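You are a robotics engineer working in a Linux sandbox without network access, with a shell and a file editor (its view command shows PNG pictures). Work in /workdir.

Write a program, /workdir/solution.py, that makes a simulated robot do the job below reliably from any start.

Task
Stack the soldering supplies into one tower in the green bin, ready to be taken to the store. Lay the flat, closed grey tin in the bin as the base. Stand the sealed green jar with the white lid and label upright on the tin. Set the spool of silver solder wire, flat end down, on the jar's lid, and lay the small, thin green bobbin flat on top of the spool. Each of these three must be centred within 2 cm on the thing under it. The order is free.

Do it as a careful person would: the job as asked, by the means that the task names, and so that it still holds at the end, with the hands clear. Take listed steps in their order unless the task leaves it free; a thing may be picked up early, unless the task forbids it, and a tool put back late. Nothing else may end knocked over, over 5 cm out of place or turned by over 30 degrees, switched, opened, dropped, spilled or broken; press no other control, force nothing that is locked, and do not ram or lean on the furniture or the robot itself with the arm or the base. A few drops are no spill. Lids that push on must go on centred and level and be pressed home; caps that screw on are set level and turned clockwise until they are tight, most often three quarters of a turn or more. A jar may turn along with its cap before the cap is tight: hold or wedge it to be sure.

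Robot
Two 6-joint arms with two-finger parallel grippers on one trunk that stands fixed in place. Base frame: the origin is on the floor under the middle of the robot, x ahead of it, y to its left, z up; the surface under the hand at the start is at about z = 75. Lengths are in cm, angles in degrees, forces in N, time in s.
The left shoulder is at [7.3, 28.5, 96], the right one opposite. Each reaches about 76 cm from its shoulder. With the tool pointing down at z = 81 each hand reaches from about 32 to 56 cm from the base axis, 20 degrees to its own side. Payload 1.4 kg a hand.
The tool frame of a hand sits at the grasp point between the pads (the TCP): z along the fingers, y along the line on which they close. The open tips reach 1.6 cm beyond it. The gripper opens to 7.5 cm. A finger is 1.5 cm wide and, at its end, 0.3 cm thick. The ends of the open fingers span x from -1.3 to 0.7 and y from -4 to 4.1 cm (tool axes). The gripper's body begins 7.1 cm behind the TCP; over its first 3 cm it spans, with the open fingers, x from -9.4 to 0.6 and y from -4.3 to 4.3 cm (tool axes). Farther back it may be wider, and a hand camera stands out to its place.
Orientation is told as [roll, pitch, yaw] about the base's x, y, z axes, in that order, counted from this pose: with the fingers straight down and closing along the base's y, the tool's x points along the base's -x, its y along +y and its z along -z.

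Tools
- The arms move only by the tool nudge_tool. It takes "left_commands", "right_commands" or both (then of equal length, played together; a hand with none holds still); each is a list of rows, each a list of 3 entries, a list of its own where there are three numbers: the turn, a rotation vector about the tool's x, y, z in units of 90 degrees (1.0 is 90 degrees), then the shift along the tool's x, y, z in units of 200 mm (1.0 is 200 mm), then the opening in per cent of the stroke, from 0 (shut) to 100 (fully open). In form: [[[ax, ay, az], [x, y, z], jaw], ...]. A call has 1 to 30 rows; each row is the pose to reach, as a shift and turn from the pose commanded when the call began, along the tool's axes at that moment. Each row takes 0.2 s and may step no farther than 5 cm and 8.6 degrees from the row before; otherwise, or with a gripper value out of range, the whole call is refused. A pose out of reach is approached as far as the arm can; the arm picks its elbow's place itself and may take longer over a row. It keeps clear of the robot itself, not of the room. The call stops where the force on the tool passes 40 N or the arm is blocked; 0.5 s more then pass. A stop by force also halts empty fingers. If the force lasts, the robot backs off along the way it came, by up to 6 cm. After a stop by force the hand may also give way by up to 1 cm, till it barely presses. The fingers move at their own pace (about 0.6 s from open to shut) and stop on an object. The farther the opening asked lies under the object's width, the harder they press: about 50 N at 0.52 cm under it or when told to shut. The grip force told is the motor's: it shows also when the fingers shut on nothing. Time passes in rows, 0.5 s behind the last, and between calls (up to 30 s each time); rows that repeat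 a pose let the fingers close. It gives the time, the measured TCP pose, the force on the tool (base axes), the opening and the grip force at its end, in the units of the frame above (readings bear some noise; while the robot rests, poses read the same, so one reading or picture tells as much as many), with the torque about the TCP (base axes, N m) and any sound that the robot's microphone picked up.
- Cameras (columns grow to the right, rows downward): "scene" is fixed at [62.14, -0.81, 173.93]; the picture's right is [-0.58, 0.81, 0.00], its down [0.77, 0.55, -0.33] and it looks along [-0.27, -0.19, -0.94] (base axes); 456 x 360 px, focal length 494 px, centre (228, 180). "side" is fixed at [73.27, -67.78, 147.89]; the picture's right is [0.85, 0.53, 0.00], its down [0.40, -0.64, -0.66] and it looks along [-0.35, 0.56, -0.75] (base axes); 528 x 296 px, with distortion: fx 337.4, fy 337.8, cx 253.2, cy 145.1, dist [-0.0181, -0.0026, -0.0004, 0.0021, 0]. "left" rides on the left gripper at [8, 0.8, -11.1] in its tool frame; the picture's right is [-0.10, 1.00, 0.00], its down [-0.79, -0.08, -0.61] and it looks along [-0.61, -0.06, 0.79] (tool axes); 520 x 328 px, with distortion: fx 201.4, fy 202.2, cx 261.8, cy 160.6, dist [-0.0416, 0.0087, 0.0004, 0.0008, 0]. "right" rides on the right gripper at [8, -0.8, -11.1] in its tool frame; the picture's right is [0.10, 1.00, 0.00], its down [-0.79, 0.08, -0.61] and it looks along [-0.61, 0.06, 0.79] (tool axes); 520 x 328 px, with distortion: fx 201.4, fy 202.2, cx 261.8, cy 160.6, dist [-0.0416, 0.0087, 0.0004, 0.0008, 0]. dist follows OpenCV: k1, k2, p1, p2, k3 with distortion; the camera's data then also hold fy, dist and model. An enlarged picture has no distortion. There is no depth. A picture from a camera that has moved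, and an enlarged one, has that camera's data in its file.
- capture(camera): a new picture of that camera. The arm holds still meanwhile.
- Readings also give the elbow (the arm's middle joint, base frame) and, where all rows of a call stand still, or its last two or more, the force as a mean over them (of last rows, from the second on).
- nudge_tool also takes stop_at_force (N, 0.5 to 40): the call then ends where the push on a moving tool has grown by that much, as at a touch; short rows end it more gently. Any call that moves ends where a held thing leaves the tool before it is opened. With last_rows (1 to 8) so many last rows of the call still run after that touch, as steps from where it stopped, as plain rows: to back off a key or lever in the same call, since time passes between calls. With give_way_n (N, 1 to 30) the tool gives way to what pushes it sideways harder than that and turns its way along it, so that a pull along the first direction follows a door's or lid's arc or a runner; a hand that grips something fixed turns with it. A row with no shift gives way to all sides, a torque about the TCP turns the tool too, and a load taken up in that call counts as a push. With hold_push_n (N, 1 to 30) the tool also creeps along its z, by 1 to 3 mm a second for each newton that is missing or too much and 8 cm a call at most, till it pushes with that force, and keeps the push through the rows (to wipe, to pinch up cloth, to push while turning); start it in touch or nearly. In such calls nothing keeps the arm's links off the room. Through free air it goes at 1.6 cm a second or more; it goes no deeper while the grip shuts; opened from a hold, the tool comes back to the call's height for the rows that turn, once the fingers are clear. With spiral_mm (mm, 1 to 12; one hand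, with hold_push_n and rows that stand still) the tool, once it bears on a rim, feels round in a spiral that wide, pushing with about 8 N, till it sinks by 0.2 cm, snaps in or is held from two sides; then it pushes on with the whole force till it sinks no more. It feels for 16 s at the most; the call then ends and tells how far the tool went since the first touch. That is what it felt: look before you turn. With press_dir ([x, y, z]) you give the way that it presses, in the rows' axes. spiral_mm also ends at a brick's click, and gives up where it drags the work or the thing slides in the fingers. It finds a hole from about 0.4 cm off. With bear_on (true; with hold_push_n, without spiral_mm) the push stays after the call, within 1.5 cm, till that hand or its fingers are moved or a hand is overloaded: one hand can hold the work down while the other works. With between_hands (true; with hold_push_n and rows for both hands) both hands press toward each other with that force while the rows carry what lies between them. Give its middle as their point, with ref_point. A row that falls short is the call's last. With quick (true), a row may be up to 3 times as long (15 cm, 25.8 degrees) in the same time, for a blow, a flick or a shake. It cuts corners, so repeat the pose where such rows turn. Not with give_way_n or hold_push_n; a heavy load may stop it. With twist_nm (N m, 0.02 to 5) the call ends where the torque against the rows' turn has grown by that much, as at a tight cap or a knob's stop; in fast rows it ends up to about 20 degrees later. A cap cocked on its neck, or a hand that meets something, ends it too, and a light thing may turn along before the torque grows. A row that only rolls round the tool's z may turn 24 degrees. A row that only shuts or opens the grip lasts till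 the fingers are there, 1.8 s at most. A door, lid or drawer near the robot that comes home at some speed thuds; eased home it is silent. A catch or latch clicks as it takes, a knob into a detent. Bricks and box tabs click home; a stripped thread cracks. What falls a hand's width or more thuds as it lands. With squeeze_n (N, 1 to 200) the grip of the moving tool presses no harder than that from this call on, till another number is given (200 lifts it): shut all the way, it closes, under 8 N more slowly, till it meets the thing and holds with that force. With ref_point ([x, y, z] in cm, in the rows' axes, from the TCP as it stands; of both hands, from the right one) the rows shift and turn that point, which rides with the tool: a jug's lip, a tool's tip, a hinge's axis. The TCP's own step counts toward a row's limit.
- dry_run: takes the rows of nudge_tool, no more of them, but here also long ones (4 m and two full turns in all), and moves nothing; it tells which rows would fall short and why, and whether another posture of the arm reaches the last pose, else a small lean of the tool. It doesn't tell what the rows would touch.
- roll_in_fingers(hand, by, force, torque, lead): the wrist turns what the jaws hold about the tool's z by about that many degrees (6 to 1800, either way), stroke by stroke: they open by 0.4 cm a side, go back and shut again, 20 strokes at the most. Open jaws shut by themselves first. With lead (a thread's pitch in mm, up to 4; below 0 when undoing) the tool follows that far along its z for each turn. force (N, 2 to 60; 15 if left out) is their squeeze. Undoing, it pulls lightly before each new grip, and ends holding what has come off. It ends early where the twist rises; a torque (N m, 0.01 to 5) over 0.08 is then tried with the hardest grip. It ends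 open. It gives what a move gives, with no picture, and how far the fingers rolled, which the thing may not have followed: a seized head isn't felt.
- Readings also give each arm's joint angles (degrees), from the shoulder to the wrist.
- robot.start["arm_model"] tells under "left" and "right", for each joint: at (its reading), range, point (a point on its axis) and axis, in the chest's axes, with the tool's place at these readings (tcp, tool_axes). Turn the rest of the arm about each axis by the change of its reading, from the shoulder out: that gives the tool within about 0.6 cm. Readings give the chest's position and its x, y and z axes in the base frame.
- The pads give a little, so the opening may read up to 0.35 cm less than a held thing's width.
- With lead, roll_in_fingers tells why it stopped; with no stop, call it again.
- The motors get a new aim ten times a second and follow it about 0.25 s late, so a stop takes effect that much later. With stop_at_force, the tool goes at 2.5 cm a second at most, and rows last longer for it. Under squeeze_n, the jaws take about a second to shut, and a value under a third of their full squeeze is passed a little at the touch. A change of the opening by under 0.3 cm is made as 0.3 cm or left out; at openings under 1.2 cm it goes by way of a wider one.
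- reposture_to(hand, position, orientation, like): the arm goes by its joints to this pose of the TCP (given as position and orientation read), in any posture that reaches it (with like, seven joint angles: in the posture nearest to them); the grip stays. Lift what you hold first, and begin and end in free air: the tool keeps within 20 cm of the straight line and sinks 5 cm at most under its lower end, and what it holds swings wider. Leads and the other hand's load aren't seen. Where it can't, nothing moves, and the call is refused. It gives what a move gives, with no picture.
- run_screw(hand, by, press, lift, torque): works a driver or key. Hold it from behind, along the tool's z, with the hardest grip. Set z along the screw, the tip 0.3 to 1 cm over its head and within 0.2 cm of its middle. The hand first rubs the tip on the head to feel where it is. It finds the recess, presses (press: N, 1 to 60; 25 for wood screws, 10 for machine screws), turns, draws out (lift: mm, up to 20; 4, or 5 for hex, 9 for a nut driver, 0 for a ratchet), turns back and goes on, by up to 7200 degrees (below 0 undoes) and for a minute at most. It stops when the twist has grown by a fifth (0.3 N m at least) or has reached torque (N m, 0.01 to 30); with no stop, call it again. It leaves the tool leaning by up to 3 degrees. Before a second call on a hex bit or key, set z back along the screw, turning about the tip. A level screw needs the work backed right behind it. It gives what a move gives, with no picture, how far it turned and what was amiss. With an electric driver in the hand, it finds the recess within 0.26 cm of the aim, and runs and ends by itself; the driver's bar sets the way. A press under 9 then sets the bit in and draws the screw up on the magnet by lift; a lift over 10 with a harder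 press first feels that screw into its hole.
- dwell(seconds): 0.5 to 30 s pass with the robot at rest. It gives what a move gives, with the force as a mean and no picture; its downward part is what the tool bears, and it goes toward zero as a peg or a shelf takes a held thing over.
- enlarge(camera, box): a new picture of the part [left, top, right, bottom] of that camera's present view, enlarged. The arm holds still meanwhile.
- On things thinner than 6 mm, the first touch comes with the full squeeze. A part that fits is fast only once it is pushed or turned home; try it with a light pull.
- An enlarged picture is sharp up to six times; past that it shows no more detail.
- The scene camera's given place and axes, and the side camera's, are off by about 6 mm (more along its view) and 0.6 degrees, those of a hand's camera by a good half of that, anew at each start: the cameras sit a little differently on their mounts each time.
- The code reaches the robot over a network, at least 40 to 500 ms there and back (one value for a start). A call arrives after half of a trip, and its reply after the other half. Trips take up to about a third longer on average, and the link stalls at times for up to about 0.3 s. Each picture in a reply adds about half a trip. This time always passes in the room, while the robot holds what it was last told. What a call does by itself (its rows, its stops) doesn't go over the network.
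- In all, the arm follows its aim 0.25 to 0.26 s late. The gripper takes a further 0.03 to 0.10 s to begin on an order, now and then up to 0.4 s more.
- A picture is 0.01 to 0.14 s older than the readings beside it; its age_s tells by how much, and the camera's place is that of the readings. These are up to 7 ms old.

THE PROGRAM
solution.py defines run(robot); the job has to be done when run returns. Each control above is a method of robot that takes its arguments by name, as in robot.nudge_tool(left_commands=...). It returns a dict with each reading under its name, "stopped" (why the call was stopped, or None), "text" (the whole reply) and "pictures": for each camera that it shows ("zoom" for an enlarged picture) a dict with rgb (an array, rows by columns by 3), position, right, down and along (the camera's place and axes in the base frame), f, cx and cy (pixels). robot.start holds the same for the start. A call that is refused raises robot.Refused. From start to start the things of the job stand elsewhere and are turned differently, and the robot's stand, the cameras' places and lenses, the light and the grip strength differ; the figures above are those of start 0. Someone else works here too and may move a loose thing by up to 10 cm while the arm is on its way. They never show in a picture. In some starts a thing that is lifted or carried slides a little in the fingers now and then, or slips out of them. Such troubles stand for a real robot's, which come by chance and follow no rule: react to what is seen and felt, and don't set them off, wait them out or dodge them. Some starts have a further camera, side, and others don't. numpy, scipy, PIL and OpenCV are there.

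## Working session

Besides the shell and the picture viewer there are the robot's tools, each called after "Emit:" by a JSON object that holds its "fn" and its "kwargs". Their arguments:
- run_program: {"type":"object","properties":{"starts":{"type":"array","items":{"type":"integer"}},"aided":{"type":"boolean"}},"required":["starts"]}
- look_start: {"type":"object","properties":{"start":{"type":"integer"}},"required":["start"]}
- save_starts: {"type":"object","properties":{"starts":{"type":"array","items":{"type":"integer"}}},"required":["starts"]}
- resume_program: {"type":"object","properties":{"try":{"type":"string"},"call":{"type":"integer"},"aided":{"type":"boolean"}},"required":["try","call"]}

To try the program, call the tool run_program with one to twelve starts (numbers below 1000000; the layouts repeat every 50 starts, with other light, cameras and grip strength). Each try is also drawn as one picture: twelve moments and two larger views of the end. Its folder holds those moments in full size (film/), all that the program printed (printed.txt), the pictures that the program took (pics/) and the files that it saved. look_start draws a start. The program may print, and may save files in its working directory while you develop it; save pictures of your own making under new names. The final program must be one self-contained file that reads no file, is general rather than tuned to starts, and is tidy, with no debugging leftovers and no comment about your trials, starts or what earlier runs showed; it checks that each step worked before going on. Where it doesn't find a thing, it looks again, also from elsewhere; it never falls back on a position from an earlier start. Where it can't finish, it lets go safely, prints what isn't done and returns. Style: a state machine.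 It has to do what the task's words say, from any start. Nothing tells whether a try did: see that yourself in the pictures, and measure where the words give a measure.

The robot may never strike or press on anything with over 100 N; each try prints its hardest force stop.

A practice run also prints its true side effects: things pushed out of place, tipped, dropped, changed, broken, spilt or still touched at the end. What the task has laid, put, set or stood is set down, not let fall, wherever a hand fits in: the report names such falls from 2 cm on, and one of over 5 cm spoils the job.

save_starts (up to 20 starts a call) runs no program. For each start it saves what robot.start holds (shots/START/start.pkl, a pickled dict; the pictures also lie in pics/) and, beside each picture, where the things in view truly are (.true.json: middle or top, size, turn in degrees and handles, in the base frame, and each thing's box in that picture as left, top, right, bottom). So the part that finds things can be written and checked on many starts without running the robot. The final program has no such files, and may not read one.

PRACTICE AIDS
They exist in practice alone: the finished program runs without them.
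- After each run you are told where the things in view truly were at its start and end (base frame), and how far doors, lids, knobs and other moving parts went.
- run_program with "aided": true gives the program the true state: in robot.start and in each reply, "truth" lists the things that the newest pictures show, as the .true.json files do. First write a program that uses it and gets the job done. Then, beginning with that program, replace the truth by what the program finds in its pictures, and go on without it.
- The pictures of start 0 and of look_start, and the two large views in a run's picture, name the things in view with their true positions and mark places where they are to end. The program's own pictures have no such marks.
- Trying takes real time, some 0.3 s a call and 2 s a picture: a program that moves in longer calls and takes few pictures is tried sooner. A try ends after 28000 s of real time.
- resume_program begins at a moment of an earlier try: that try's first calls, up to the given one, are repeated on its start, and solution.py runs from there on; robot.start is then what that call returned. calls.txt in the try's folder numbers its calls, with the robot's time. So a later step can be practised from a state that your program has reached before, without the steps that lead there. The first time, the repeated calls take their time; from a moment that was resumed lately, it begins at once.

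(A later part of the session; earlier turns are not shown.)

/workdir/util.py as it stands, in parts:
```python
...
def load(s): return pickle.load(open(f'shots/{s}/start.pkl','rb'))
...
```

```bash
cd /workdir && cat src/f_hand.py src/d_arm.py src/x_debug.py build.sh sm.sh
```

```text
# ---------------------------------------------------------------------------
# Driving a hand
# ---------------------------------------------------------------------------

TOOL_AT_ZERO = np.diag([-1.0, 1.0, -1.0])
MOST_ROWS, MOST_TURN = 30, 6.5
SQUEEZE = 40.0
JOINT_STIFFNESS = np.array([8000, 8000, 8000, 1000, 1000, 1000])  # N cm per radian
JOINT_FRICTION = np.radians([0.2, 0.75, 0.55, 0.4, 0.35, 0.3])  # how far each joint trails for it
BIAS_SPREAD = np.diag(np.r_[np.radians([0.6, 0.6, 1.0, 2.0, 2.0, 2.0]), 0.8, 0.8, 0.8] ** 2)


class Trouble(Exception):
    """A step did not go as it should have."""


class Hand:
    """One arm. `read` is the tool's pose by the motors, `aim` the commanded one, `pose` where it truly is."""

    def __init__(self, robot, name):
        self.robot, self.name = robot, name
        self.side = 1 if name == "left" else -1
        chest = np.array(robot.start["chest position"])
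        self.stand = chest + np.array(robot.start["arm_model"][name]["point"][0]) * [1, 1, 0]
        self.bias = np.zeros(9)  # errors of the six joints' readings, and a shift of the whole arm
        self.bias_spread = BIAS_SPREAD
        self.mount = None  # the camera's pose on the tool
        self.checked_at = None  # the pose read when a picture last confirmed the bias
        self.load, self.grip = None, None  # what it holds, and that thing's pose in the tool's frame
        self.parked = False
        self.adrift = False  # whether the robot may count its rows from another command than `aim`
        self.bad_spots = []  # where it has met with trouble
        self.leeway = 0.0  # how much of the margin to the ends of its reach it may use up
        self.take_readings(robot.start)
        self.aim, self.jaw = self.read, STROKE

    def take_readings(self, reply):
        self.read = np.eye(4)
        turn = Rotation.from_euler("xyz", reply[f"{self.name}_orientation"], degrees=True)
        self.read[:3] = np.column_stack([turn.as_matrix() @ TOOL_AT_ZERO, reply[f"{self.name}_position"]])
        self.opening = reply[f"{self.name}_width"]

    @property
    def holding(self):
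        return self.load is not None and any(-1.5 < self.opening - width < 0.8 for width in self.load.widths)

    def bearing(self, places):
        way = places - self.base
        return np.degrees(np.arctan2(way[..., 1], way[..., 0]))

    def spheres(self):
        centres, radii = Posture(self.base, self.pose[None]).spheres(self.side, self.opening)
        return centres[0], radii

    # -- where it truly is ----------------------------------------------------

    def jacobian(self, read):
        return Posture(self.stand, read[None]).jacobians()[0]

    def effect_of_bias(self, read):
        return np.hstack([self.jacobian(read), np.eye(6, 3)])

    @property
    def base(self):
        return self.stand + self.bias[6:]

    @property
    def pose(self):
        return twisted(self.read, self.effect_of_bias(self.read) @ self.bias)

    def reading_for(self, pose):
        read = pose
        for _ in range(3):
            read = twisted(pose, -self.effect_of_bias(read) @ self.bias)
        return read

    @property
    def doubt(self):
        """How far off `pose` may be, in cm and in degrees."""
        if self.checked_at is None:
            return 0.6, 4.0
        way, turn = gap_between(self.checked_at, self.read)
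        return min(0.15 + 0.01 * way + 0.006 * turn, 0.6), min(0.4 + 0.02 * way + 0.02 * turn, 2.0)

    def correct(self, twist):
        """Explains an error seen in the pose by the likeliest change of the bias."""
        effect = self.effect_of_bias(self.read)
        gain = self.bias_spread @ effect.T @ np.linalg.inv(effect @ self.bias_spread @ effect.T)
        self.bias += gain @ twist
        self.bias_spread = (np.eye(9) - gain @ effect) @ self.bias_spread + 0.1 * BIAS_SPREAD
        self.checked_at = self.read

    # -- moving ---------------------------------------------------------------

    def play(self, aims, pace, **options):
        """Commands the poses one after the other, with as many rows between them as the pace asks for."""
        path = [self.aim]
        for aim in aims:
            start, (way, turn) = path[-1], gap_between(path[-1], aim)
            count = int(max(way / (1.3 * pace), turn / (1.25 * MOST_TURN))) + 1
            path += [twisted(start, (k + 1) / count * twist_between(start, aim)) for k in range(count)]
        for first in range(1, len(path), MOST_ROWS):
            some = path[first:first + MOST_ROWS]
            steps = inverse(self.aim) @ np.array(some)
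            turns = Rotation.from_matrix(steps[:, :3, :3]).as_rotvec(degrees=True)
            rows = [[(turn / 90).tolist(), (step[:3, 3] / 20).tolist(), 100 * self.jaw / STROKE]
                    for turn, step in zip(turns, steps)]
            reply = self.robot.nudge_tool(**{f"{self.name}_commands": rows}, **options)
            self.take_readings(reply)
            self.aim = self.read if reply["stopped"] else some[-1]
            self.adrift |= "out of reach" in reply["text"]
            if reply["stopped"]:
                self.bad_spots.append(spot_of(self.pose))
                raise Trouble(f"the {self.name} arm {reply['stopped']}")
            if self.load and not self.holding:
                raise Trouble(f"the {self.load.name} has left the fingers")

    def sag(self, jacobian):
        """How far the load's weight holds each joint back."""
        return jacobian[2] * (self.load.weight if self.load else 0.0) / JOINT_STIFFNESS

    def leads(self, reads):
        """How far the command must be ahead at each of these readings, for the load and the joints' friction."""
        jacobian = self.jacobian(self.read)
        drag = np.linalg.pinv(jacobian) @ twist_between(self.read, self.aim) - self.sag(jacobian)
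        for before, read in zip([self.read, *reads], reads):
            jacobian = self.jacobian(read)
            drag = drag + 2 * np.linalg.pinv(jacobian) @ twist_between(before, read)
            drag = np.clip(drag, -JOINT_FRICTION, JOINT_FRICTION)
            yield jacobian @ (self.sag(jacobian) + drag)

    def readings_along(self, spots, pace):
        corners = np.vstack([spot_of(self.pose), spots])
        legs = np.diff(corners, axis=0)
        rows = np.maximum(np.linalg.norm(legs[:, :3], axis=1) / pace, np.linalg.norm(legs[:, 3:], axis=1) / MOST_TURN)
        marks = np.r_[0, np.cumsum(np.ceil(rows + 1e-6))]
        times = np.unique(np.r_[0.3, np.arange(1, marks[-1] + 1), marks[-1] - 0.3])
        path = tool_pose(np.column_stack([np.interp(times, marks, column) for column in corners.T]))
        return [self.reading_for(pose) for pose in path]

    def follow(self, spots, pace):
        """Goes through the spots in free air, at so many cm a row."""
        self.parked = False
        reads = self.readings_along(spots, pace)
        self.play([twisted(read, lead) for read, lead in zip(reads, self.leads(reads))], pace)
        way, turn = gap_between(reads[-1], self.read)
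        if self.adrift or way > 1.6 or turn > 4:
            self.fall_short_of(reads[-1])

    def go_on(self, spot, pace):
        """Goes on the same way as last, with the lead that the command has proved to need."""
        lead, reads = twist_between(self.read, self.aim), self.readings_along(spot, pace)
        self.play([twisted(read, lead) for read in reads], pace)
        if self.adrift:
            self.fall_short_of(reads[-1])

    def fall_short_of(self, read):
        """The robot's command stays behind by as much as the arm could not follow."""
        self.aim, self.adrift = twisted(self.aim, twist_between(read, self.read)), False

    def shift(self, shift, pace=1.0):
        self.follow(displaced(spot_of(self.pose), shift), pace)

    def bear_down(self, spot):
        """Hands the load's weight over to what is under it; tells how far above the spot the hand comes to rest."""
        jacobian = self.jacobian(self.read)
        aim = twisted(shifted(self.aim, spot[:3] - self.pose[:3, 3]), -jacobian @ self.sag(jacobian))
        for depth in (0.5, 0.9, 1.3, 1.8):
            self.play([shifted(aim, -depth * UP)], 0.35)
            above = self.pose[2, 3] - spot[2]
            if above + depth + 0.2 * self.load.weight > 0.45:
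                break
        self.play([shifted(aim, (above + 0.4) * UP)], 0.6)  # fingertips that press would drag the support as they open
        return above

    def set_jaws(self, opening):
        self.jaw = opening
        self.play([self.aim], 1.0, squeeze_n=SQUEEZE)

    # -- its camera -----------------------------------------------------------

    def view(self, tint):
        """A new picture, placed in the tool's frame."""
        view = View(self.robot.capture(camera=self.name)["pictures"][self.name], tint)
        view.pose = inverse(self.read) @ view.pose if self.mount is None else self.mount
        if self.mount is None:
            fingers = view.fit(FINGERS, np.eye(4), (0.6, 0.6, 0.6, 0.35, 0.35, 0.35))
            if fingers.match > 0.7:
                view.pose = self.mount = inverse(fingers.pose) @ view.pose
        for side in (-1, 1):
            view.blank((FINGER_HULL + [0, self.opening / 2, 0]) * [1, side, 1], 2)
        view.blank(PALM_HULL, 4)
        return view

    def examine_load(self, view):
        """Finds in such a picture how the load now sits in the fingers."""
        pads = np.array([0, 0, 0.8])
        down = -self.pose[2, :3] * [1, 0, 1]
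        best = view.fit(self.load, self.grip, (0.15, 0.1, 0.15, 1.5, 1.5, 1.5), slack=0.2, hinge=pads)
        match, closeness = max(best.match + 0.1, 0.7), best.closeness + 0.05
        for sunk, tilt in grid([0, 0.6, 1.2], [0, -12, 12]) if match < 0.98 else []:
            start = nudged(np.r_[sunk * down, 0, np.radians(tilt), 0], pads) @ self.grip
            body = view.fit(self.load, start, (0.5, 0.1, 0.5, 1.5, 8, 1.5), slack=0.4, hinge=pads)
            if body.confirmed and body.match > match and body.closeness > closeness:
                best, closeness = body, body.closeness
        if best.confirmed:
            self.grip = best.pose
        return best


# ---------------------------------------------------------------------------
# The arms: kinematics and outer shape
# ---------------------------------------------------------------------------

STROKE = 7.5
SHOULDER_OFFSET, UPPER_ARM, FOREARM, FOREARM_BEND = 2.0, 26.4, 25.22, 13.76
WRIST_LINK, WRIST_IN_TOOL = 7.4, np.array([-4.4, 0.0, -16.63])
LONGEST_STRETCH = 50.7
FINGER_TIP = np.array([[0.65, 1.6], [-0.45, 1.55]])  # its two corners: tool x, z

# Spheres that stand for a finger: tool x, distance outside its pad, tool z, radius.
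FINGER_SPHERES = np.array([
    [0.45, 0.15, 1.4, 0.2], [-0.35, 0.15, 1.35, 0.2], [0.35, 0.2, 0.6, 0.3], [-1.0, 0.2, 0.6, 0.3],
    [0.3, 0.3, -0.3, 0.4], [-1.8, 0.3, -0.3, 0.4], [0.2, 0.4, -1.3, 0.5], [-1.2, 0.4, -1.3, 0.5],
    [-2.6, 0.4, -1.3, 0.5], [0.0, 0.6, -2.4, 0.75], [-1.7, 0.6, -2.4, 0.7], [-3.3, 0.6, -2.4, 0.7],
    [-0.2, 0.9, -3.7, 1.05], [-2.4, 0.9, -3.7, 1.0], [-4.6, 0.9, -3.7, 1.0], [-0.4, 1.2, -5.4, 1.4],
    [-3.0, 1.2, -5.4, 1.3], [-5.5, 1.2, -5.4, 1.3], [-7.9, 1.2, -5.6, 1.3]])
# Spheres for the gripper's body and the camera on its stalk (left hand): tool x, y, z, radius.
PALM_SPHERES = np.vstack([
    grid([-8.2, -5.7, -3.1, -0.6], [-3.1, 0, 3.1], [-8.4], [1.7]), grid([-2.4, -0.4], [-2, 0, 2], [-6.5], [1.0]),
    grid([-4.4], [0], [-12, -15, -18], [3.2]), grid([0.5, 2, 3.5, 5, 6.5], [0.6], [-12.2], [0.9]),
    [[-8.0, 0, -11, 2.0], [8.7, 0.85, -12.0, 1.8]]])
# Spheres for the wrist's motors: outward, sideways, along the link from the wrist's middle, radius.
WRIST_SPHERES = np.vstack([grid([5.7, 8.6], [-1.3, 1.3], [-1.4, 1.4], [2.1]),
                           [[3.0, 0, -4.5, 2.6], [0, 0, -7.4, 4.2]]])
# Corners that enclose a finger (y counted from its pad) and the gripper's body.
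FINGER_HULL = np.array([[0.65, 0, 1.6], [-0.6, 0, 1.6], [0.65, 0.3, 1.6], [0.62, 2.4, -5.2], [0.62, 2.4, -6.4],
                        [0.62, 0, -6.4], [-6.0, 0, -4.5], [-7.6, 0, -6.4], [-2.4, 0, -0.2]])
PALM_HULL = grid([-9.4, 0.6], [-6.2, 6.2], [-10, -6.8])


def tip_depth(lean):
    """How far the fingertips reach below the TCP."""
    lean = np.radians(np.asarray(lean))[..., None]
    return (FINGER_TIP[:, 0] * np.sin(lean) + FINGER_TIP[:, 1] * np.cos(lean)).max(-1)


class Posture:
    """The joints of an arm for a stack of tool poses."""

    def __init__(self, base, poses):
        self.poses = poses
        x, z = poses[:, :3, 0], poses[:, :3, 2]
        self.wrist = carry(poses, WRIST_IN_TOOL[None])[:, 0]
        out = unit((self.wrist - base) * [1, 1, 0])
        self.hinge = np.cross(UP, out)
        self.link = unit(z - dot(z, self.hinge)[:, None] * self.hinge)
        self.knuckle = np.cross(self.link, self.hinge)
        self.cuff = self.wrist - WRIST_LINK * self.link
        self.base, self.shoulder = base, base + SHOULDER_OFFSET * out
        span = self.cuff - self.shoulder
        self.stretch = np.linalg.norm(span, axis=1)

        def corner(a, b, opposite):
            return np.degrees(np.arccos(np.clip((a * a + b * b - opposite ** 2) / (2 * a * b), -1, 1)))

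        def pitch(v):
            return np.degrees(np.arctan2(dot(v, out), v[:, 2]))

        lift = pitch(span) - corner(UPPER_ARM, self.stretch, FOREARM)
        bend = 180 - corner(UPPER_ARM, FOREARM, self.stretch) + FOREARM_BEND
        nod = wrap(pitch(self.link) - lift - bend)
        swing = np.degrees(np.arcsin(np.clip(dot(z, self.hinge), -1, 1)))
        self.roll = np.degrees(np.arctan2(dot(np.cross(x, -self.knuckle), z), dot(x, -self.knuckle)))
        lift_rad = np.radians(lift)[:, None]
        self.elbow = self.shoulder + UPPER_ARM * (np.sin(lift_rad) * out + np.cos(lift_rad) * UP)
        self.spare_angle = np.min([lift + 40, 118 - lift, 170 - bend, 88 - abs(nod), 80 - abs(swing),
                                   118 - abs(self.roll)], axis=0)

    @property
    def spare(self):
        """How far inside its reach the arm is (about cm; below zero it cannot get there)."""
        return np.minimum(LONGEST_STRETCH - self.stretch, (self.spare_angle - 3) / 4)

    def spheres(self, side, opening):
        """Centres (poses x spheres x 3) and radii; the fingers' spheres come first."""
        finger = FINGER_SPHERES + [0, opening / 2, 0, 0]
        hand = np.vstack([finger, finger * [1, -1, 1, 1], PALM_SPHERES * [1, side, 1, 1]])
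        wrist = carry(frame(self.knuckle, self.hinge, self.link, self.wrist), WRIST_SPHERES[:, :3])
        part = np.linspace(0, 0.8, 5)[:, None]
        links = [self.elbow[:, None] + part * (end - self.elbow)[:, None] for end in (self.cuff, self.shoulder)]
        centres = np.concatenate([carry(self.poses, hand[:, :3]), wrist, links[0], links[1][:, 1:4]], axis=1)
        return centres, np.r_[hand[:, 3], WRIST_SPHERES[:, 3], 7.0, 7.0, 6.2, 5.4, 4.6, 4.5, 4.5, 4.5]

    def jacobians(self):
        """Shift and turn of each tool pose for a turn of each joint."""
        axes = np.stack(np.broadcast_arrays(UP, *[self.hinge] * 3, self.knuckle, self.poses[:, :3, 2]), 1)
        points = np.stack(np.broadcast_arrays(self.base, self.shoulder, self.elbow, self.cuff, *[self.wrist] * 2), 1)
        return np.concatenate([np.cross(axes, self.poses[:, None, :3, 3] - points), axes], 2).swapaxes(1, 2)

    def as_read(self, points, bias):
        """Where motors with this bias take points of the hand (poses x points x 3) to be."""
        shift, turn = np.split((self.jacobians() @ bias[:6])[:, None], 2, axis=2)
        return points - bias[6:] - shift - np.cross(turn, points - self.poses[:, None, :3, 3])


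import pickle, time, traceback
np.set_printoptions(precision=2, suppress=True, linewidth=200)
_NAMES={TIN:'desiccant tin',JAR:'cold paste jar',SPOOL:'solder spool',BOBBIN:'solder wick bobbin',BIN:'green pass bin',JAR.twin:'cold paste jar',SPOOL.twin:'solder spool'}
tilt_of=lambda pose:np.degrees(np.arccos(np.clip(pose[2, 2], -1, 1)))
_N=lambda s:s.name[8:11].upper() if s in TOPPLED else s.name[:3]
class _Rob:
    def __init__(s,r): s.r=r;s.start=r.start;s.Refused=r.Refused;s.n=0;s.log=[('start',{},r.start)];s.last=r.start;s.t=0
    def __getattr__(s,k):
        def f(**kw):
            s.n+=1;out=getattr(s.r,k)(**kw);s.log.append((k,kw,out));s.last=out;s.t=out.get('t',s.t)
            if k=='nudge_tool' and (out['stopped'] or any(w in out['text'] for w in ('short','reach','command'))): print('   TEXT',out['text'].split('right_elbow')[-1][25:500].replace('\n',' / '))
            return out
        return f
def _wrap(cls,name,post):
    f=getattr(cls,name)
    def g(self,*a,**k):
        out=f(self,*a,**k);post(self,out,*a,**k);return out
    setattr(cls,name,g)
_OBS=[]
def _obs(self,out,view,doubt,pivot,seek=(),extra=()):
    seen,tw=out;T={t['name']:t for t in _R.last.get('truth') or []};o=[]
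    for s,b in seen.items():
        if b.shown>0.05:
            t=T.get(_NAMES.get(s));e=''
            if t and s in self.things: e=' e%+.1f,%+.1f'%tuple(self.things[s].place[:2]-t.get('centre',t.get('top'))[:2])
            o.append('%s%s m%.2f s%.1f%s'%(_N(s),'' if b.confirmed else '?',b.match,b.shown,e))
    for b in extra:
        t=T.get(_NAMES.get(b.shape));p=b.pose
        o.append('HELD m%.2f tilt%.0f'%(b.match,tilt_of(p))+(' e%+.1f,%+.1f,%+.1f'%tuple(Body(b.shape,p).middle-t['centre']-[0,0,.15*(b.shape is JAR)])+' tt%s'%t.get('tilt') if t else ''))
    print('  #%d look'%_R.n,tw[:3].round(1),np.degrees(tw[3:]).round(1),' | '.join(o))
    _OBS.append((_R.n,view.pose.copy(),np.packbits(view.clear>.5),[(b.shape.name,b.pose,b.confirmed) for b in [*seen.values(),*extra]]))
_wrap(Bench,'observe',_obs)
def _fol(self,out,spots,pace,**k):
    g=np.atleast_2d(spots);e=twist_between(tool_pose(g[-1]),self.pose);l=twist_between(self.read,self.aim)
    print('  #%d %s to(%d)'%(_R.n,self.name[0],len(g)),g[-1].round(1),'err',e[:3].round(1),'%.1f'%np.degrees(np.linalg.norm(e[3:])),'lead',l[:3].round(1),np.degrees(l[3:]).round(1))
_wrap(Hand,'follow',_fol);_wrap(Hand,'go_on',_fol)
_wrap(Hand,'bear_down',lambda s,o,p:print('  #%d down'%_R.n,(s.pose[:3,3]-p[:3]).round(2),(spot_of(s.pose)-p)[3:].round(1)))
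_wrap(Hand,'set_jaws',lambda s,o,w:print('  #%d jaws %.1f -> %.2f F%s z%.2f'%(_R.n,w,s.opening,_R.last[s.name+'_finger_force'],s.pose[2,3])))
def _st(name):
    def p(self,out):
        x=''
        if name=='survey': x=' front %.1f '%self.bench.furniture.front+' '.join('%s%s'%(_N(s),b.place.round(1)) for s,b in self.things.items())+' mounts '+str([None if h.mount is None else h.mount[:3,3].round(2).tolist() for h in self.hands])
        if name=='choose' and self.move: x=' cost %.1f take %s leave %s'%(self.move.cost,self.move.take.round(0),self.move.leave.round(0))
        if name in('check','inspect'): x=' '.join(' %s%s'%(_N(s),b.place.round(1)) for s,b in self.things.items() if s in TOWER and (b.place[2]>75.1 or s is getattr(self.move,'shape',0)))
        if x or out in (State.CHOOSE,): print('[%s -> %s] t=%.0f cpu=%.0f%s'%(name,out.name,_R.t,time.process_time(),x))
    _wrap(Job,name,p)
for _s in State:
    if _s is not State.FINISH: _st(_s.name.lower())
def run(robot):
    global _R
    _R=_Rob(robot)
    try:
        with open('debug.txt','w',buffering=1) as f,contextlib.redirect_stdout(f): Job(_R).run()
    finally:
        print(''.join(l for l in open('debug.txt') if l[:3].isupper() and l[0]!='[' or l.startswith(('Not','The'))),end='')
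        pickle.dump((_R.log,_OBS),open('log.pkl','wb'))
#!/bin/sh
cd /workdir
if [ "$1" = final ]; then cat src/[a-w]_*.py > solution.py; else cat src/[a-w]_*.py src/x_debug.py $1 > solution.py; fi
python3 -c "import ast;ast.parse(open('solution.py').read())" && wc -l solution.py
#!/bin/sh
# summary of runs: sm.sh 011 [start]
for d in runs/$1_start${2:-*}; do echo "== $d"; grep -vE "^  #|^\[(check|inspect)" $d/debug.txt | sed -E 's/ +/ /g; s/\. / /g; s/\.\]/]/g; s/\[choose -> APPROACH\] //; s/ cpu=[0-9]+//; s/ hand,//; s/set it on the tower/STACK/; s/put it down at a better place/RELAY/; s/push it to where it can be gripped/RAKE/; s/slide it along the bench/SLIDE/' | awk '/(STACK|RELAY|RAKE|SLIDE)$/{printf "%s ",$0;next}{print}' | cut -c1-${W:-210}; done
```

```bash
cd /workdir && ./build.sh && cat t_q.py && cat replay.py && ls runs | grep -E "start(31|81|[0-9]*[38]1)$"
```

```text
2272 solution.py
import replay as R
from replay import *
j=replay('25/20705',48,True)
B=j.bench
print({s.name:(b.place.round(1),round(float(yaw_of(b.pose)))) for s,b in B.things.items()},B.furniture.front,[h.base for h in j.hands])
pickle.dump(({s.name:b.pose for s,b in B.things.items()},B.furniture.front,[h.base for h in j.hands]),open('q.pkl','wb'))
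self=B;hand=j.hands[1]
src=open('src/e_plan.py').read();a=src.index('        tin = self.things[TIN]');b=src.index('        for hand in self.hands if usable.any()')
import textwrap;exec(textwrap.dedent(src[a:b]))
print('ease now',self.ease(TIN,tin.pose[None]),'usable',usable.sum(),'gain',np.sort(gain)[-5:])
tips = (contacts - RAKE_RUN_UP * ways)[i] + 0.6 * UP
spots = spots_at(tips, hand.bearing(tin.place) + stances[k, 0], stances[k, 1], stances[k, 2])
spots[:, :3] -= FINGER_TIP[0, 1] * tool_pose(spots)[:, :3, 2]
sl=np.array([self.slack(hand,displaced(spots,s),0.0,[TIN]) for s in [0 * UP, 2.5 * UP, shifts / 2, shifts]])
P=Posture(hand.base,tool_pose(spots))
for n in np.argsort(-sl.min(0))[:8]: print(sl[:,n],rim[i[n]],stances[k[n]],'gain %.1f stretch %.1f ang %.0f'%(gain[i[n]],P.stretch[n],P.spare_angle[n]))
"""replay.py RUN [upto]: feeds logged replies to the current code"""
import sys,os; os.environ["OPENBLAS_NUM_THREADS"]="1"
import glob,pickle
from util import tile,rundir
exec(''.join(open(f).read() for f in sorted(glob.glob('/workdir/src/[a-w]_*.py'))+['/workdir/src/x_debug.py']))
class End(BaseException): pass
class Fake:
    replay=True
    class Refused(Exception): pass
    def __init__(s,run,upto=9999):
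        s.log,s.obs=pickle.load(open(rundir(run)+'/log.pkl','rb'));s.start=s.log[0][2];s.i=0;s.upto=upto
    def __getattr__(s,k):
        def f(**kw):
            s.i+=1
            if s.i>=len(s.log) or s.i>s.upto or s.log[s.i][0]!=k: raise End(s.i,k)
            return s.log[s.i][2]
        return f
def replay(run,upto=9999,quiet=False):
    global _R
    import io,contextlib
    _R=_Rob(Fake(run,upto));j=Job(_R)
    with contextlib.redirect_stdout(io.StringIO() if quiet else sys.stdout):
        try: j.run()
        except End as e: print('END',e)
    return j
if __name__=='__main__': replay(sys.argv[1],*map(int,sys.argv[2:]))
012_start31
013_start31
028_start31681
```

Emit:
{"fn": "run_program", "kwargs": {"starts": [31681,331], "aided": true}}

```text
start 31681: the program ran to its end; ended at 332 s after 185 calls; force stops 0; side effects: none; picture: runs/029_start31681/film.png
truly, at the start (base frame, cm): desiccant tin middle [74.6, -14.3, 75.7], turned -83.0 degrees; green pass bin 901 top [66.2, 5.0, 75.4], turned -86.0 degrees; cold paste jar middle [48.2, 3.0, 78.0], turned -30.0 degrees; solder spool middle [39.1, 19.5, 77.0], turned -124.0 degrees; solder wick bobbin middle [41.7, -18.1, 75.4], turned 96.0 degrees; lid middle [48.2, 3.0, 80.6], turned -30.0 degrees; pin headers box middle [50.0, -70.0, 78.0], turned -60.0 degrees; green pass bin middle [66.2, 5.0, 78.0], turned -86.0 degrees; small transformer middle [61.5, 36.6, 77.7], turned -88.0 degrees
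truly, at the end (base frame, cm): desiccant tin middle [60.3, 4.7, 76.1], turned -178.0 degrees; green pass bin 901 top [63.9, 4.7, 75.4], turned -87.0 degrees; cold paste jar middle [60.3, 4.5, 79.8], turned -35.0 degrees; solder spool middle [59.9, 4.1, 85.1], turned -164.0 degrees; solder wick bobbin middle [59.8, 4.1, 87.6], turned 80.0 degrees; pin headers box middle [50.0, -70.0, 78.0], turned -60.0 degrees; small transformer middle [61.0, 43.5, 77.7], turned -79.0 degrees; black antistatic tray middle [61.2, 40.0, 76.2], turned -83.0 degrees; small transformer middle [61.5, 36.6, 77.7], turned -88.0 degrees
The tower stands in the bin.

start 331: the program ran to its end; ended at 388 s after 203 calls; force stops 0; side effects: none; picture: runs/029_start331/film.png
truly, at the start (base frame, cm): desiccant tin middle [74.6, -14.3, 75.7], turned -83.0 degrees; green pass bin 901 top [66.2, 5.0, 75.4], turned -86.0 degrees; cold paste jar middle [48.2, 3.0, 78.0], turned -30.0 degrees; solder spool middle [39.1, 19.5, 77.0], turned -124.0 degrees; solder wick bobbin middle [41.7, -18.1, 75.4], turned 96.0 degrees; lid middle [48.2, 3.0, 80.6], turned -30.0 degrees; pin headers box middle [50.0, -70.0, 78.0], turned -60.0 degrees; green pass bin middle [66.2, 5.0, 78.0], turned -86.0 degrees; small transformer middle [61.5, 36.6, 77.7], turned -88.0 degrees
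truly, at the end (base frame, cm): desiccant tin middle [64.0, 5.4, 76.1], turned -115.0 degrees; green pass bin 901 top [63.7, 5.1, 75.4], turned -85.0 degrees; cold paste jar middle [64.0, 5.5, 79.8], turned -32.0 degrees; solder spool middle [63.9, 5.2, 85.1], turned -144.0 degrees; solder wick bobbin middle [63.7, 5.1, 87.6], turned 116.0 degrees; pin headers box middle [50.0, -70.0, 78.0], turned -60.0 degrees; small transformer middle [61.0, 43.5, 77.7], turned -79.0 degrees; black antistatic tray middle [61.2, 40.0, 76.2], turned -83.0 degrees; small transformer middle [61.5, 36.6, 77.7], turned -88.0 degrees
The tower stands in the bin.
```

```bash
cd /workdir && W=260 ./sm.sh 029; ls runs/028_start31681 runs/028_start31681/pics | head -100
```

```text
== runs/029_start31681
[survey -> CHOOSE] t=22 front 25.5 bin[66.8 5.9 75 ] jar[48.6 3.6 75 ] bob[ 42.4 -17.5 75 ] tin[ 75.3 -13.6 75 ] spo[39.5 20.1 75 ] tra[61.8 41.3 75 ] mounts [[8.03, 0.77, -10.8], [7.53, -0.6, -10.77]]
right bin: SLIDE t=22 cost 1.9 take [60 -2 81 4 36 0] leave [57 -2 81 4 36 0]
right tin: RAKE t=48 cost 53.1 take [ 78 -16 76 103 0 -60] leave [ 69 -17 76 103 0 -60]
right tin: RAKE t=77 cost 26.2 take [ 71 -20 77 -56 0 52] leave [ 62 -17 77 -56 0 52]
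right tin: RAKE t=111 cost 20.5 take [ 62 -10 77 -10 40 0] leave [ 58 -11 77 -10 40 0]
right jar: RELAY t=136 cost 14.4 take [48 3 78 24 25 0] leave [35 4 78 50 25 0]
right tin: STACK t=176 cost 9.9 take [ 56 -12 77 90 44 0] leave [60 5 77 3 44 0]
right jar: STACK t=216 cost 2.8 take [35 4 78 51 44 0] leave [61 5 80 19 44 0]
right spool: STACK t=256 cost 2.8 take [39 20 78 58 44 0] leave [61 5 86 19 44 0]
right bobbin: STACK t=291 cost 3.2 take [ 42 -18 77 19 47 0] leave [60 5 89 4 47 0]
The tower stands in the bin.
== runs/029_start331
[survey -> CHOOSE] t=23 front 24.8 bin[66.7 6.1 75 ] tra[61.8 41.5 75 ] tin[ 75.3 -13.4 75 ] spo[39.5 20.5 75 ] bob[ 42.3 -17 75 ] jar[48.6 4 75 ] mounts [[8.05, 0.59, -11.32], [7.6, -0.96, -10.87]]
right jar: RELAY t=23 cost 1.5 take [48 4 78 39 20 0] leave [31 4 78 55 20 0]
right bin: SLIDE t=62 cost 2.4 take [59 -2 81 4 36 0] leave [44 -5 81 4 36 0]
right tin: RAKE t=96 cost 53.1 take [ 78 -15 76 103 0 -60] leave [ 69 -16 76 103 0 -60]
right tin: RAKE t=128 cost 12.9 take [ 70 -20 77 -56 0 52] leave [ 65 -17 77 -56 0 52]
[approach -> CHOOSE] t=144
right tin: RAKE t=144 cost 12.9 take [ 71 -19 77 -57 0 52] leave [ 62 -16 77 -57 0 52]
right tin: RAKE t=173 cost 8.8 take [ 62 -14 77 -51 0 52] leave [ 59 -14 77 -51 0 52]
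right tin: STACK t=198 cost 4.2 take [ 55 -12 77 98 20 0] leave [52 2 77 64 20 0]
right jar: STACK t=241 cost 0.1 take [31 3 78 55 25 0] leave [52 3 80 36 25 0]
right spool: STACK t=281 cost 0.6 take [39 20 78 58 30 0] leave [52 3 86 36 30 0]
right bobbin: STACK t=317 cost 0.4 take [ 42 -17 77 19 30 0] leave [52 3 89 36 30 0]
right bin: SLIDE t=351 cost 1.5 take [45 -5 81 4 32 0] leave [58 -2 81 4 32 0]
The tower stands in the bin.
runs/028_start31681:
calls.txt
film
film.png
pics
printed.txt
solution.py

runs/028_start31681/pics:
000_left.json
000_left.png
000_right.json
000_right.png
000_scene.json
000_scene.png
000_side.json
000_side.png
004_scene.json
004_scene.png
005_side.json
005_side.png
008_left.json
008_left.png
012_right.json
012_right.png
015_right.json
015_right.png
018_right.json
018_right.png
028_right.json
028_right.png
031_right.json
031_right.png
041_right.json
041_right.png
044_right.json
044_right.png
047_right.json
047_right.png
062_right.json
062_right.png
065_right.json
065_right.png
070_right.json
070_right.png
079_right.json
079_right.png
083_right.json
083_right.png
088_right.json
088_right.png
096_right.json
096_right.png
099_right.json
099_right.png
103_right.json
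103_right.png
112_right.json
112_right.png
116_right.json
116_right.png
118_right.json
118_right.png
123_right.json
123_right.png
131_right.json
131_right.png
135_right.json
135_right.png
139_right.json
139_right.png
142_right.json
142_right.png
144_right.json
144_right.png
149_right.json
149_right.png
156_right.json
156_right.png
159_right.json
159_right.png
163_right.json
163_right.png
171_right.json
171_right.png
173_right.json
173_right.png
176_scene.json
176_scene.png
177_side.json
177_side.png
179_right.json
179_right.png
181_scene.json
181_scene.png
182_side.json
182_side.png
184_right.json
184_right.png
186_scene.json
```

```bash
cd /workdir && cut -c1-260 runs/028_start31681/calls.txt | sed -n 30,110p
```

```text
30 58.8 s nudge_tool
31 60.4 s nudge_tool
32 60.6 s capture
33 66.8 s nudge_tool
34 67.1 s capture
35 68.6 s nudge_tool
36 70.1 s nudge_tool
37 70.3 s capture
38 72.1 s nudge_tool
39 73.8 s nudge_tool
40 75.2 s nudge_tool
41 76.9 s nudge_tool
42 78.9 s nudge_tool
43 85.2 s nudge_tool
44 88.7 s nudge_tool
45 90.1 s nudge_tool
46 92.0 s nudge_tool
47 93.6 s nudge_tool
48 93.8 s capture
49 103.3 s nudge_tool
50 103.6 s capture
51 106.6 s nudge_tool
52 108.8 s nudge_tool
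53 110.4 s nudge_tool
54 110.6 s capture
55 112.1 s nudge_tool
56 113.7 s nudge_tool
57 115.0 s nudge_tool
58 119.5 s nudge_tool
59 121.7 s nudge_tool
60 123.5 s nudge_tool
61 123.8 s capture
62 135.6 s nudge_tool
63 137.8 s nudge_tool
64 138.0 s capture
65 141.1 s nudge_tool
66 143.6 s nudge_tool
67 145.1 s nudge_tool
68 145.3 s capture
69 146.9 s nudge_tool
70 148.5 s nudge_tool
71 149.8 s nudge_tool
72 152.6 s nudge_tool
73 155.2 s nudge_tool
74 158.0 s nudge_tool
75 158.2 s capture
76 164.7 s nudge_tool
77 165.0 s capture
78 168.1 s nudge_tool
79 170.5 s nudge_tool
80 172.2 s nudge_tool
81 172.4 s capture
82 174.2 s nudge_tool
83 175.7 s nudge_tool
84 177.0 s nudge_tool
85 179.8 s nudge_tool
86 182.1 s nudge_tool
87 184.7 s nudge_tool
88 185.0 s capture
89 196.8 s nudge_tool
90 200.1 s nudge_tool
91 200.3 s capture
92 206.6 s nudge_tool
93 206.8 s capture
94 209.9 s nudge_tool
95 212.2 s nudge_tool
96 213.7 s nudge_tool
97 213.9 s capture
98 215.5 s nudge_tool
99 217.2 s nudge_tool
100 218.5 s nudge_tool
101 221.3 s nudge_tool
102 223.7 s nudge_tool
103 226.4 s nudge_tool
104 226.6 s capture
105 239.2 s nudge_tool
106 242.2 s nudge_tool
107 242.4 s capture
108 245.5 s nudge_tool
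109 248.4 s nudge_tool
110 249.9 s nudge_tool
```

```bash
cd /workdir && cat util.py | head -30; python3 - <<'E'
import glob,cv2,numpy as np,json
fs=sorted(glob.glob('runs/028_start31681/pics/*_right.png'))
print([f[-13:-10] for f in fs])
sel=fs[9:21]
ims=[]
for f in sel:
    im=cv2.imread(f);cv2.putText(im,f[-13:-10],(5,20),0,0.7,(0,0,255),2);ims.append(im)
    j=json.load(open(f[:-3]+'json'));print(f[-13:-10],{k:j[k] for k in j if k in('position','along')})
cv2.imwrite('pics/f31681.png',np.vstack([np.hstack(ims[i:i+3]) for i in range(0,12,3)]))
E
```

```text
import pickle, json, glob, numpy as np
def load(s): return pickle.load(open(f'shots/{s}/start.pkl','rb'))
def truth(s):
    T={}
    for f in sorted(glob.glob(f'shots/{s}/pics/*.true.json')):
        for t in json.load(open(f))['things']:
            k=t['name']
            c=t.get('centre',t.get('top'))
            while k in T and T[k].get('centre',T[k].get('top'))!=c: k+='+'
            T.setdefault(k,t)
    return T
import cv2
def proj(p,X):
    d=np.asarray(X,float)-p['position']; z=d@p['along']
    x=(d@p['right'])/z; y=(d@p['down'])/z
    if 'dist' in p:
        k1,k2,p1,p2,k3=p['dist']; r=x*x+y*y; g=1+k1*r+k2*r*r+k3*r**3
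        x,y=x*g+2*p1*x*y+p2*(r+2*x*x), y*g+p1*(r+2*y*y)+2*p2*x*y
    return np.stack([np.where(z>0,p['cx']+p['f']*x,-1e4),p['cy']+p.get('fy',p['f'])*y],-1)
def ortho(p,z,x0=0,x1=110,y0=-80,y1=80,s=3):
    xs=np.arange(x1,x0,-1/s);ys=np.arange(y1,y0,-1/s)
    X,Y=np.meshgrid(xs,ys,indexing='ij')
    uv=proj(p,np.stack([X,Y,X*0+z],-1)).astype(np.float32)
    return cv2.remap(p['rgb'],uv[...,0]-.5,uv[...,1]-.5,cv2.INTER_LINEAR)[:,:,::-1].copy()
def tile(ims,n):
    h,w=ims[0].shape[:2]
    ims=[cv2.resize(i,(w,h)) for i in ims]
    while len(ims)%n: ims.append(np.zeros_like(ims[0]))
    return np.vstack([np.hstack(ims[i:i+n]) for i in range(0,len(ims),n)])
def rundir(r):
['000', '012', '015', '018', '028', '031', '041', '044', '047', '062', '065', '070', '079', '083', '088', '096', '099', '103', '112', '116', '118', '123', '131', '135', '139', '142', '144', '149', '156', '159', '163', '171', '173', '179', '184']
062 {'position': [30.64, -7.33, 93.25], 'along': [0.9392, 0.1513, -0.3083]}
065 {'position': [60.04, -28.51, 94.04], 'along': [0.5262, 0.7617, -0.3781]}
070 {'position': [69.54, -26.5, 85.67], 'along': [0.5262, 0.7629, -0.3755]}
079 {'position': [58.99, -27.89, 94.05], 'along': [0.3723, 0.7382, -0.5625]}
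083 {'position': [57.61, -8.84, 93.41], 'along': [0.776, -0.5614, -0.2877]}
088 {'position': [67.63, -7.08, 85.05], 'along': [0.7564, -0.5836, -0.2956]}
096 {'position': [54.22, -7.09, 93.8], 'along': [0.6412, -0.5691, -0.5148]}
099 {'position': [57.07, -8.59, 93.24], 'along': [0.7718, -0.5643, -0.293]}
103 {'position': [67.09, -6.74, 84.93], 'along': [0.7662, -0.5719, -0.2931]}
112 {'position': [54.03, -6.64, 94.39], 'along': [0.6435, -0.5684, -0.5127]}
116 {'position': [63.7, -27.99, 94.88], 'along': [0.2506, 0.8795, -0.4048]}
118 {'position': [63.38, -26.89, 95.11], 'along': [0.2638, 0.8622, -0.4325]}
```

View /workdir/pics/f31681.png

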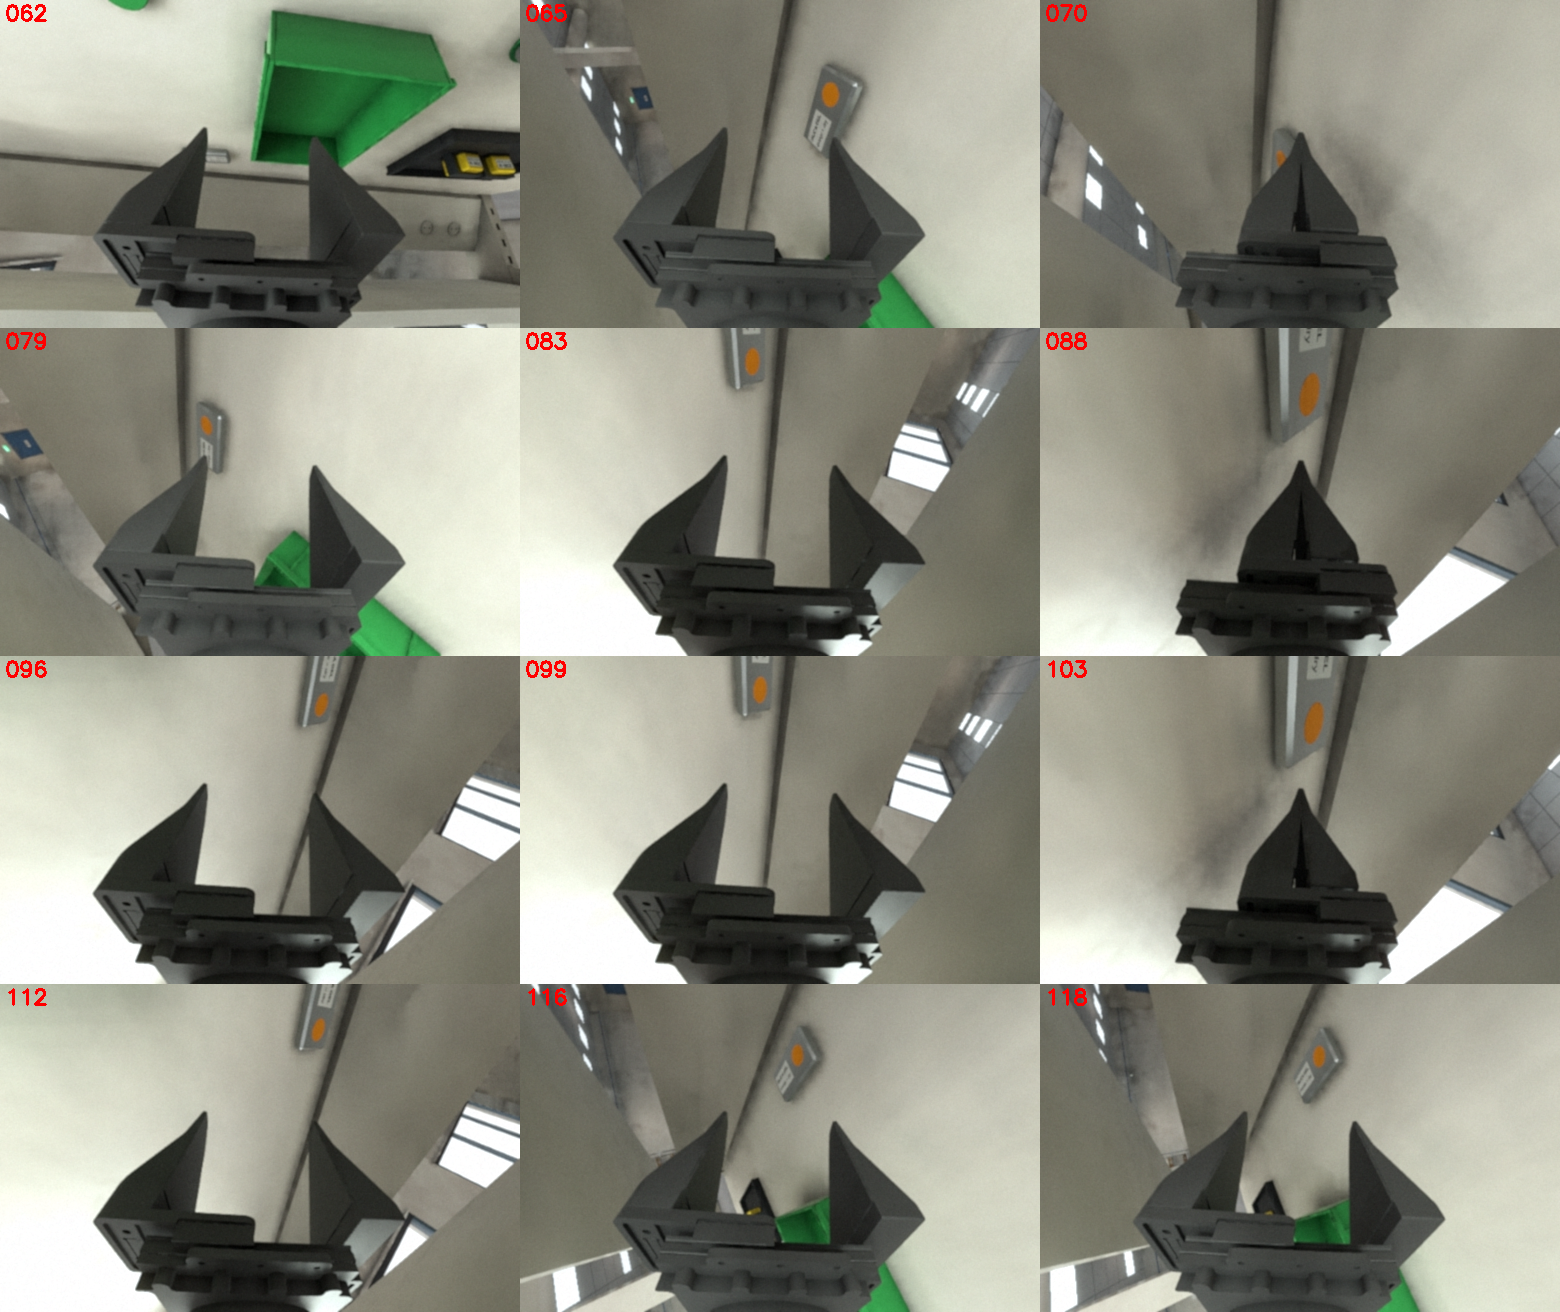

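```bash
cd /workdir && python3 - <<'E'
import glob,cv2,numpy as np,json
for run in ('028_start31681','029_start331'):
  print(run)
  for f in sorted(glob.glob(f'runs/{run}/pics/*_right.png'))[9:33 if run[2]=='8' else 14]:
    im=cv2.imread(f);j=json.load(open(f[:-3]+'json'))
    h=cv2.cvtColor(im,cv2.COLOR_BGR2HSV)
    m=((h[...,0]>8)&(h[...,0]<20)&(h[...,1]>150)&(h[...,2]>70)).astype(np.uint8)
    n,l,st,c=cv2.connectedComponentsWithStats(m)
    if n<2: print(f[-13:-10],'none');continue
    k=1+st[1:,4].argmax();u,v=c[k]+.5
    K=np.array([[j['f'],0,j['cx']],[0,j['fy'],j['cy']],[0,0,1]])
    x,y=cv2.undistortPoints(np.array([[[u,v]]]),K,np.array(j['dist']))[0,0]
    d=np.array(j['along'])+x*np.array(j['right'])+y*np.array(j['down']);p=np.array(j['position'])
    print(f[-13:-10],st[k,4],p.round(0),(p+d*(76.4-p[2])/d[2]).round(1))
E
ls runs/028_start31681/film
```

```text
028_start31681
062 none
065 307 [ 60. -29.  94.] [ 78.1 -14.8  76.4]
070 75 [ 70. -26.  86.] [88.3 -1.2 76.4]
079 121 [ 59. -28.  94.] [86.8 -5.8 76.4]
083 266 [58. -9. 93.] [ 86.  -10.2  76.4]
088 565 [68. -7. 85.] [ 89.1 -11.4  76.4]
096 180 [54. -7. 94.] [87.8 -9.7 76.4]
099 244 [57. -9. 93.] [ 86.4 -10.1  76.4]
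103 521 [67. -7. 85.] [ 89.6 -10.8  76.4]
112 183 [54. -7. 94.] [87.6 -8.9 76.4]
116 168 [ 64. -28.  95.] [85.1 -4.6 76.4]
118 168 [ 63. -27.  95.] [84.9 -4.4 76.4]
123 252 [ 73. -24.  87.] [84.8 -1.  76.4]
131 213 [ 61. -23.  95.] [86.  -3.  76.4]
135 174 [53. -7. 94.] [87.7 -7.1 76.4]
139 458 [66. -4. 86.] [89.2 -7.9 76.4]
142 258 [58. -5. 91.] [87.2 -7.5 76.4]
144 230 [56. -6. 93.] [86.8 -7.5 76.4]
149 390 [66. -4. 85.] [90.  -8.6 76.4]
156 192 [54. -4. 94.] [87.8 -4.8 76.4]
159 209 [56. -4. 93.] [86.9 -4.9 76.4]
163 352 [65. -2. 85.] [90.8 -6.1 76.4]
171 175 [54. -2. 94.] [88.3 -2.7 76.4]
173 20 [ 39. -18.  98.] [90.9  1.2 76.4]
029_start331
062 none
065 318 [ 60. -28.  94.] [ 77.5 -15.3  76.4]
070 563 [ 70. -26.  85.] [ 77.2 -13.8  76.4]
079 375 [ 56. -28.  94.] [ 68.8 -16.4  76.4]
083 248 [ 47. -21.  94.] [ 71.  -17.6  76.4]
00_0s.png
01_18s.png
02_38s.png
03_67s.png
04_92s.png
05_122s.png
06_153s.png
07_197s.png
08_259s.png
09_328s.png
10_356s.png
11_396s.png
```

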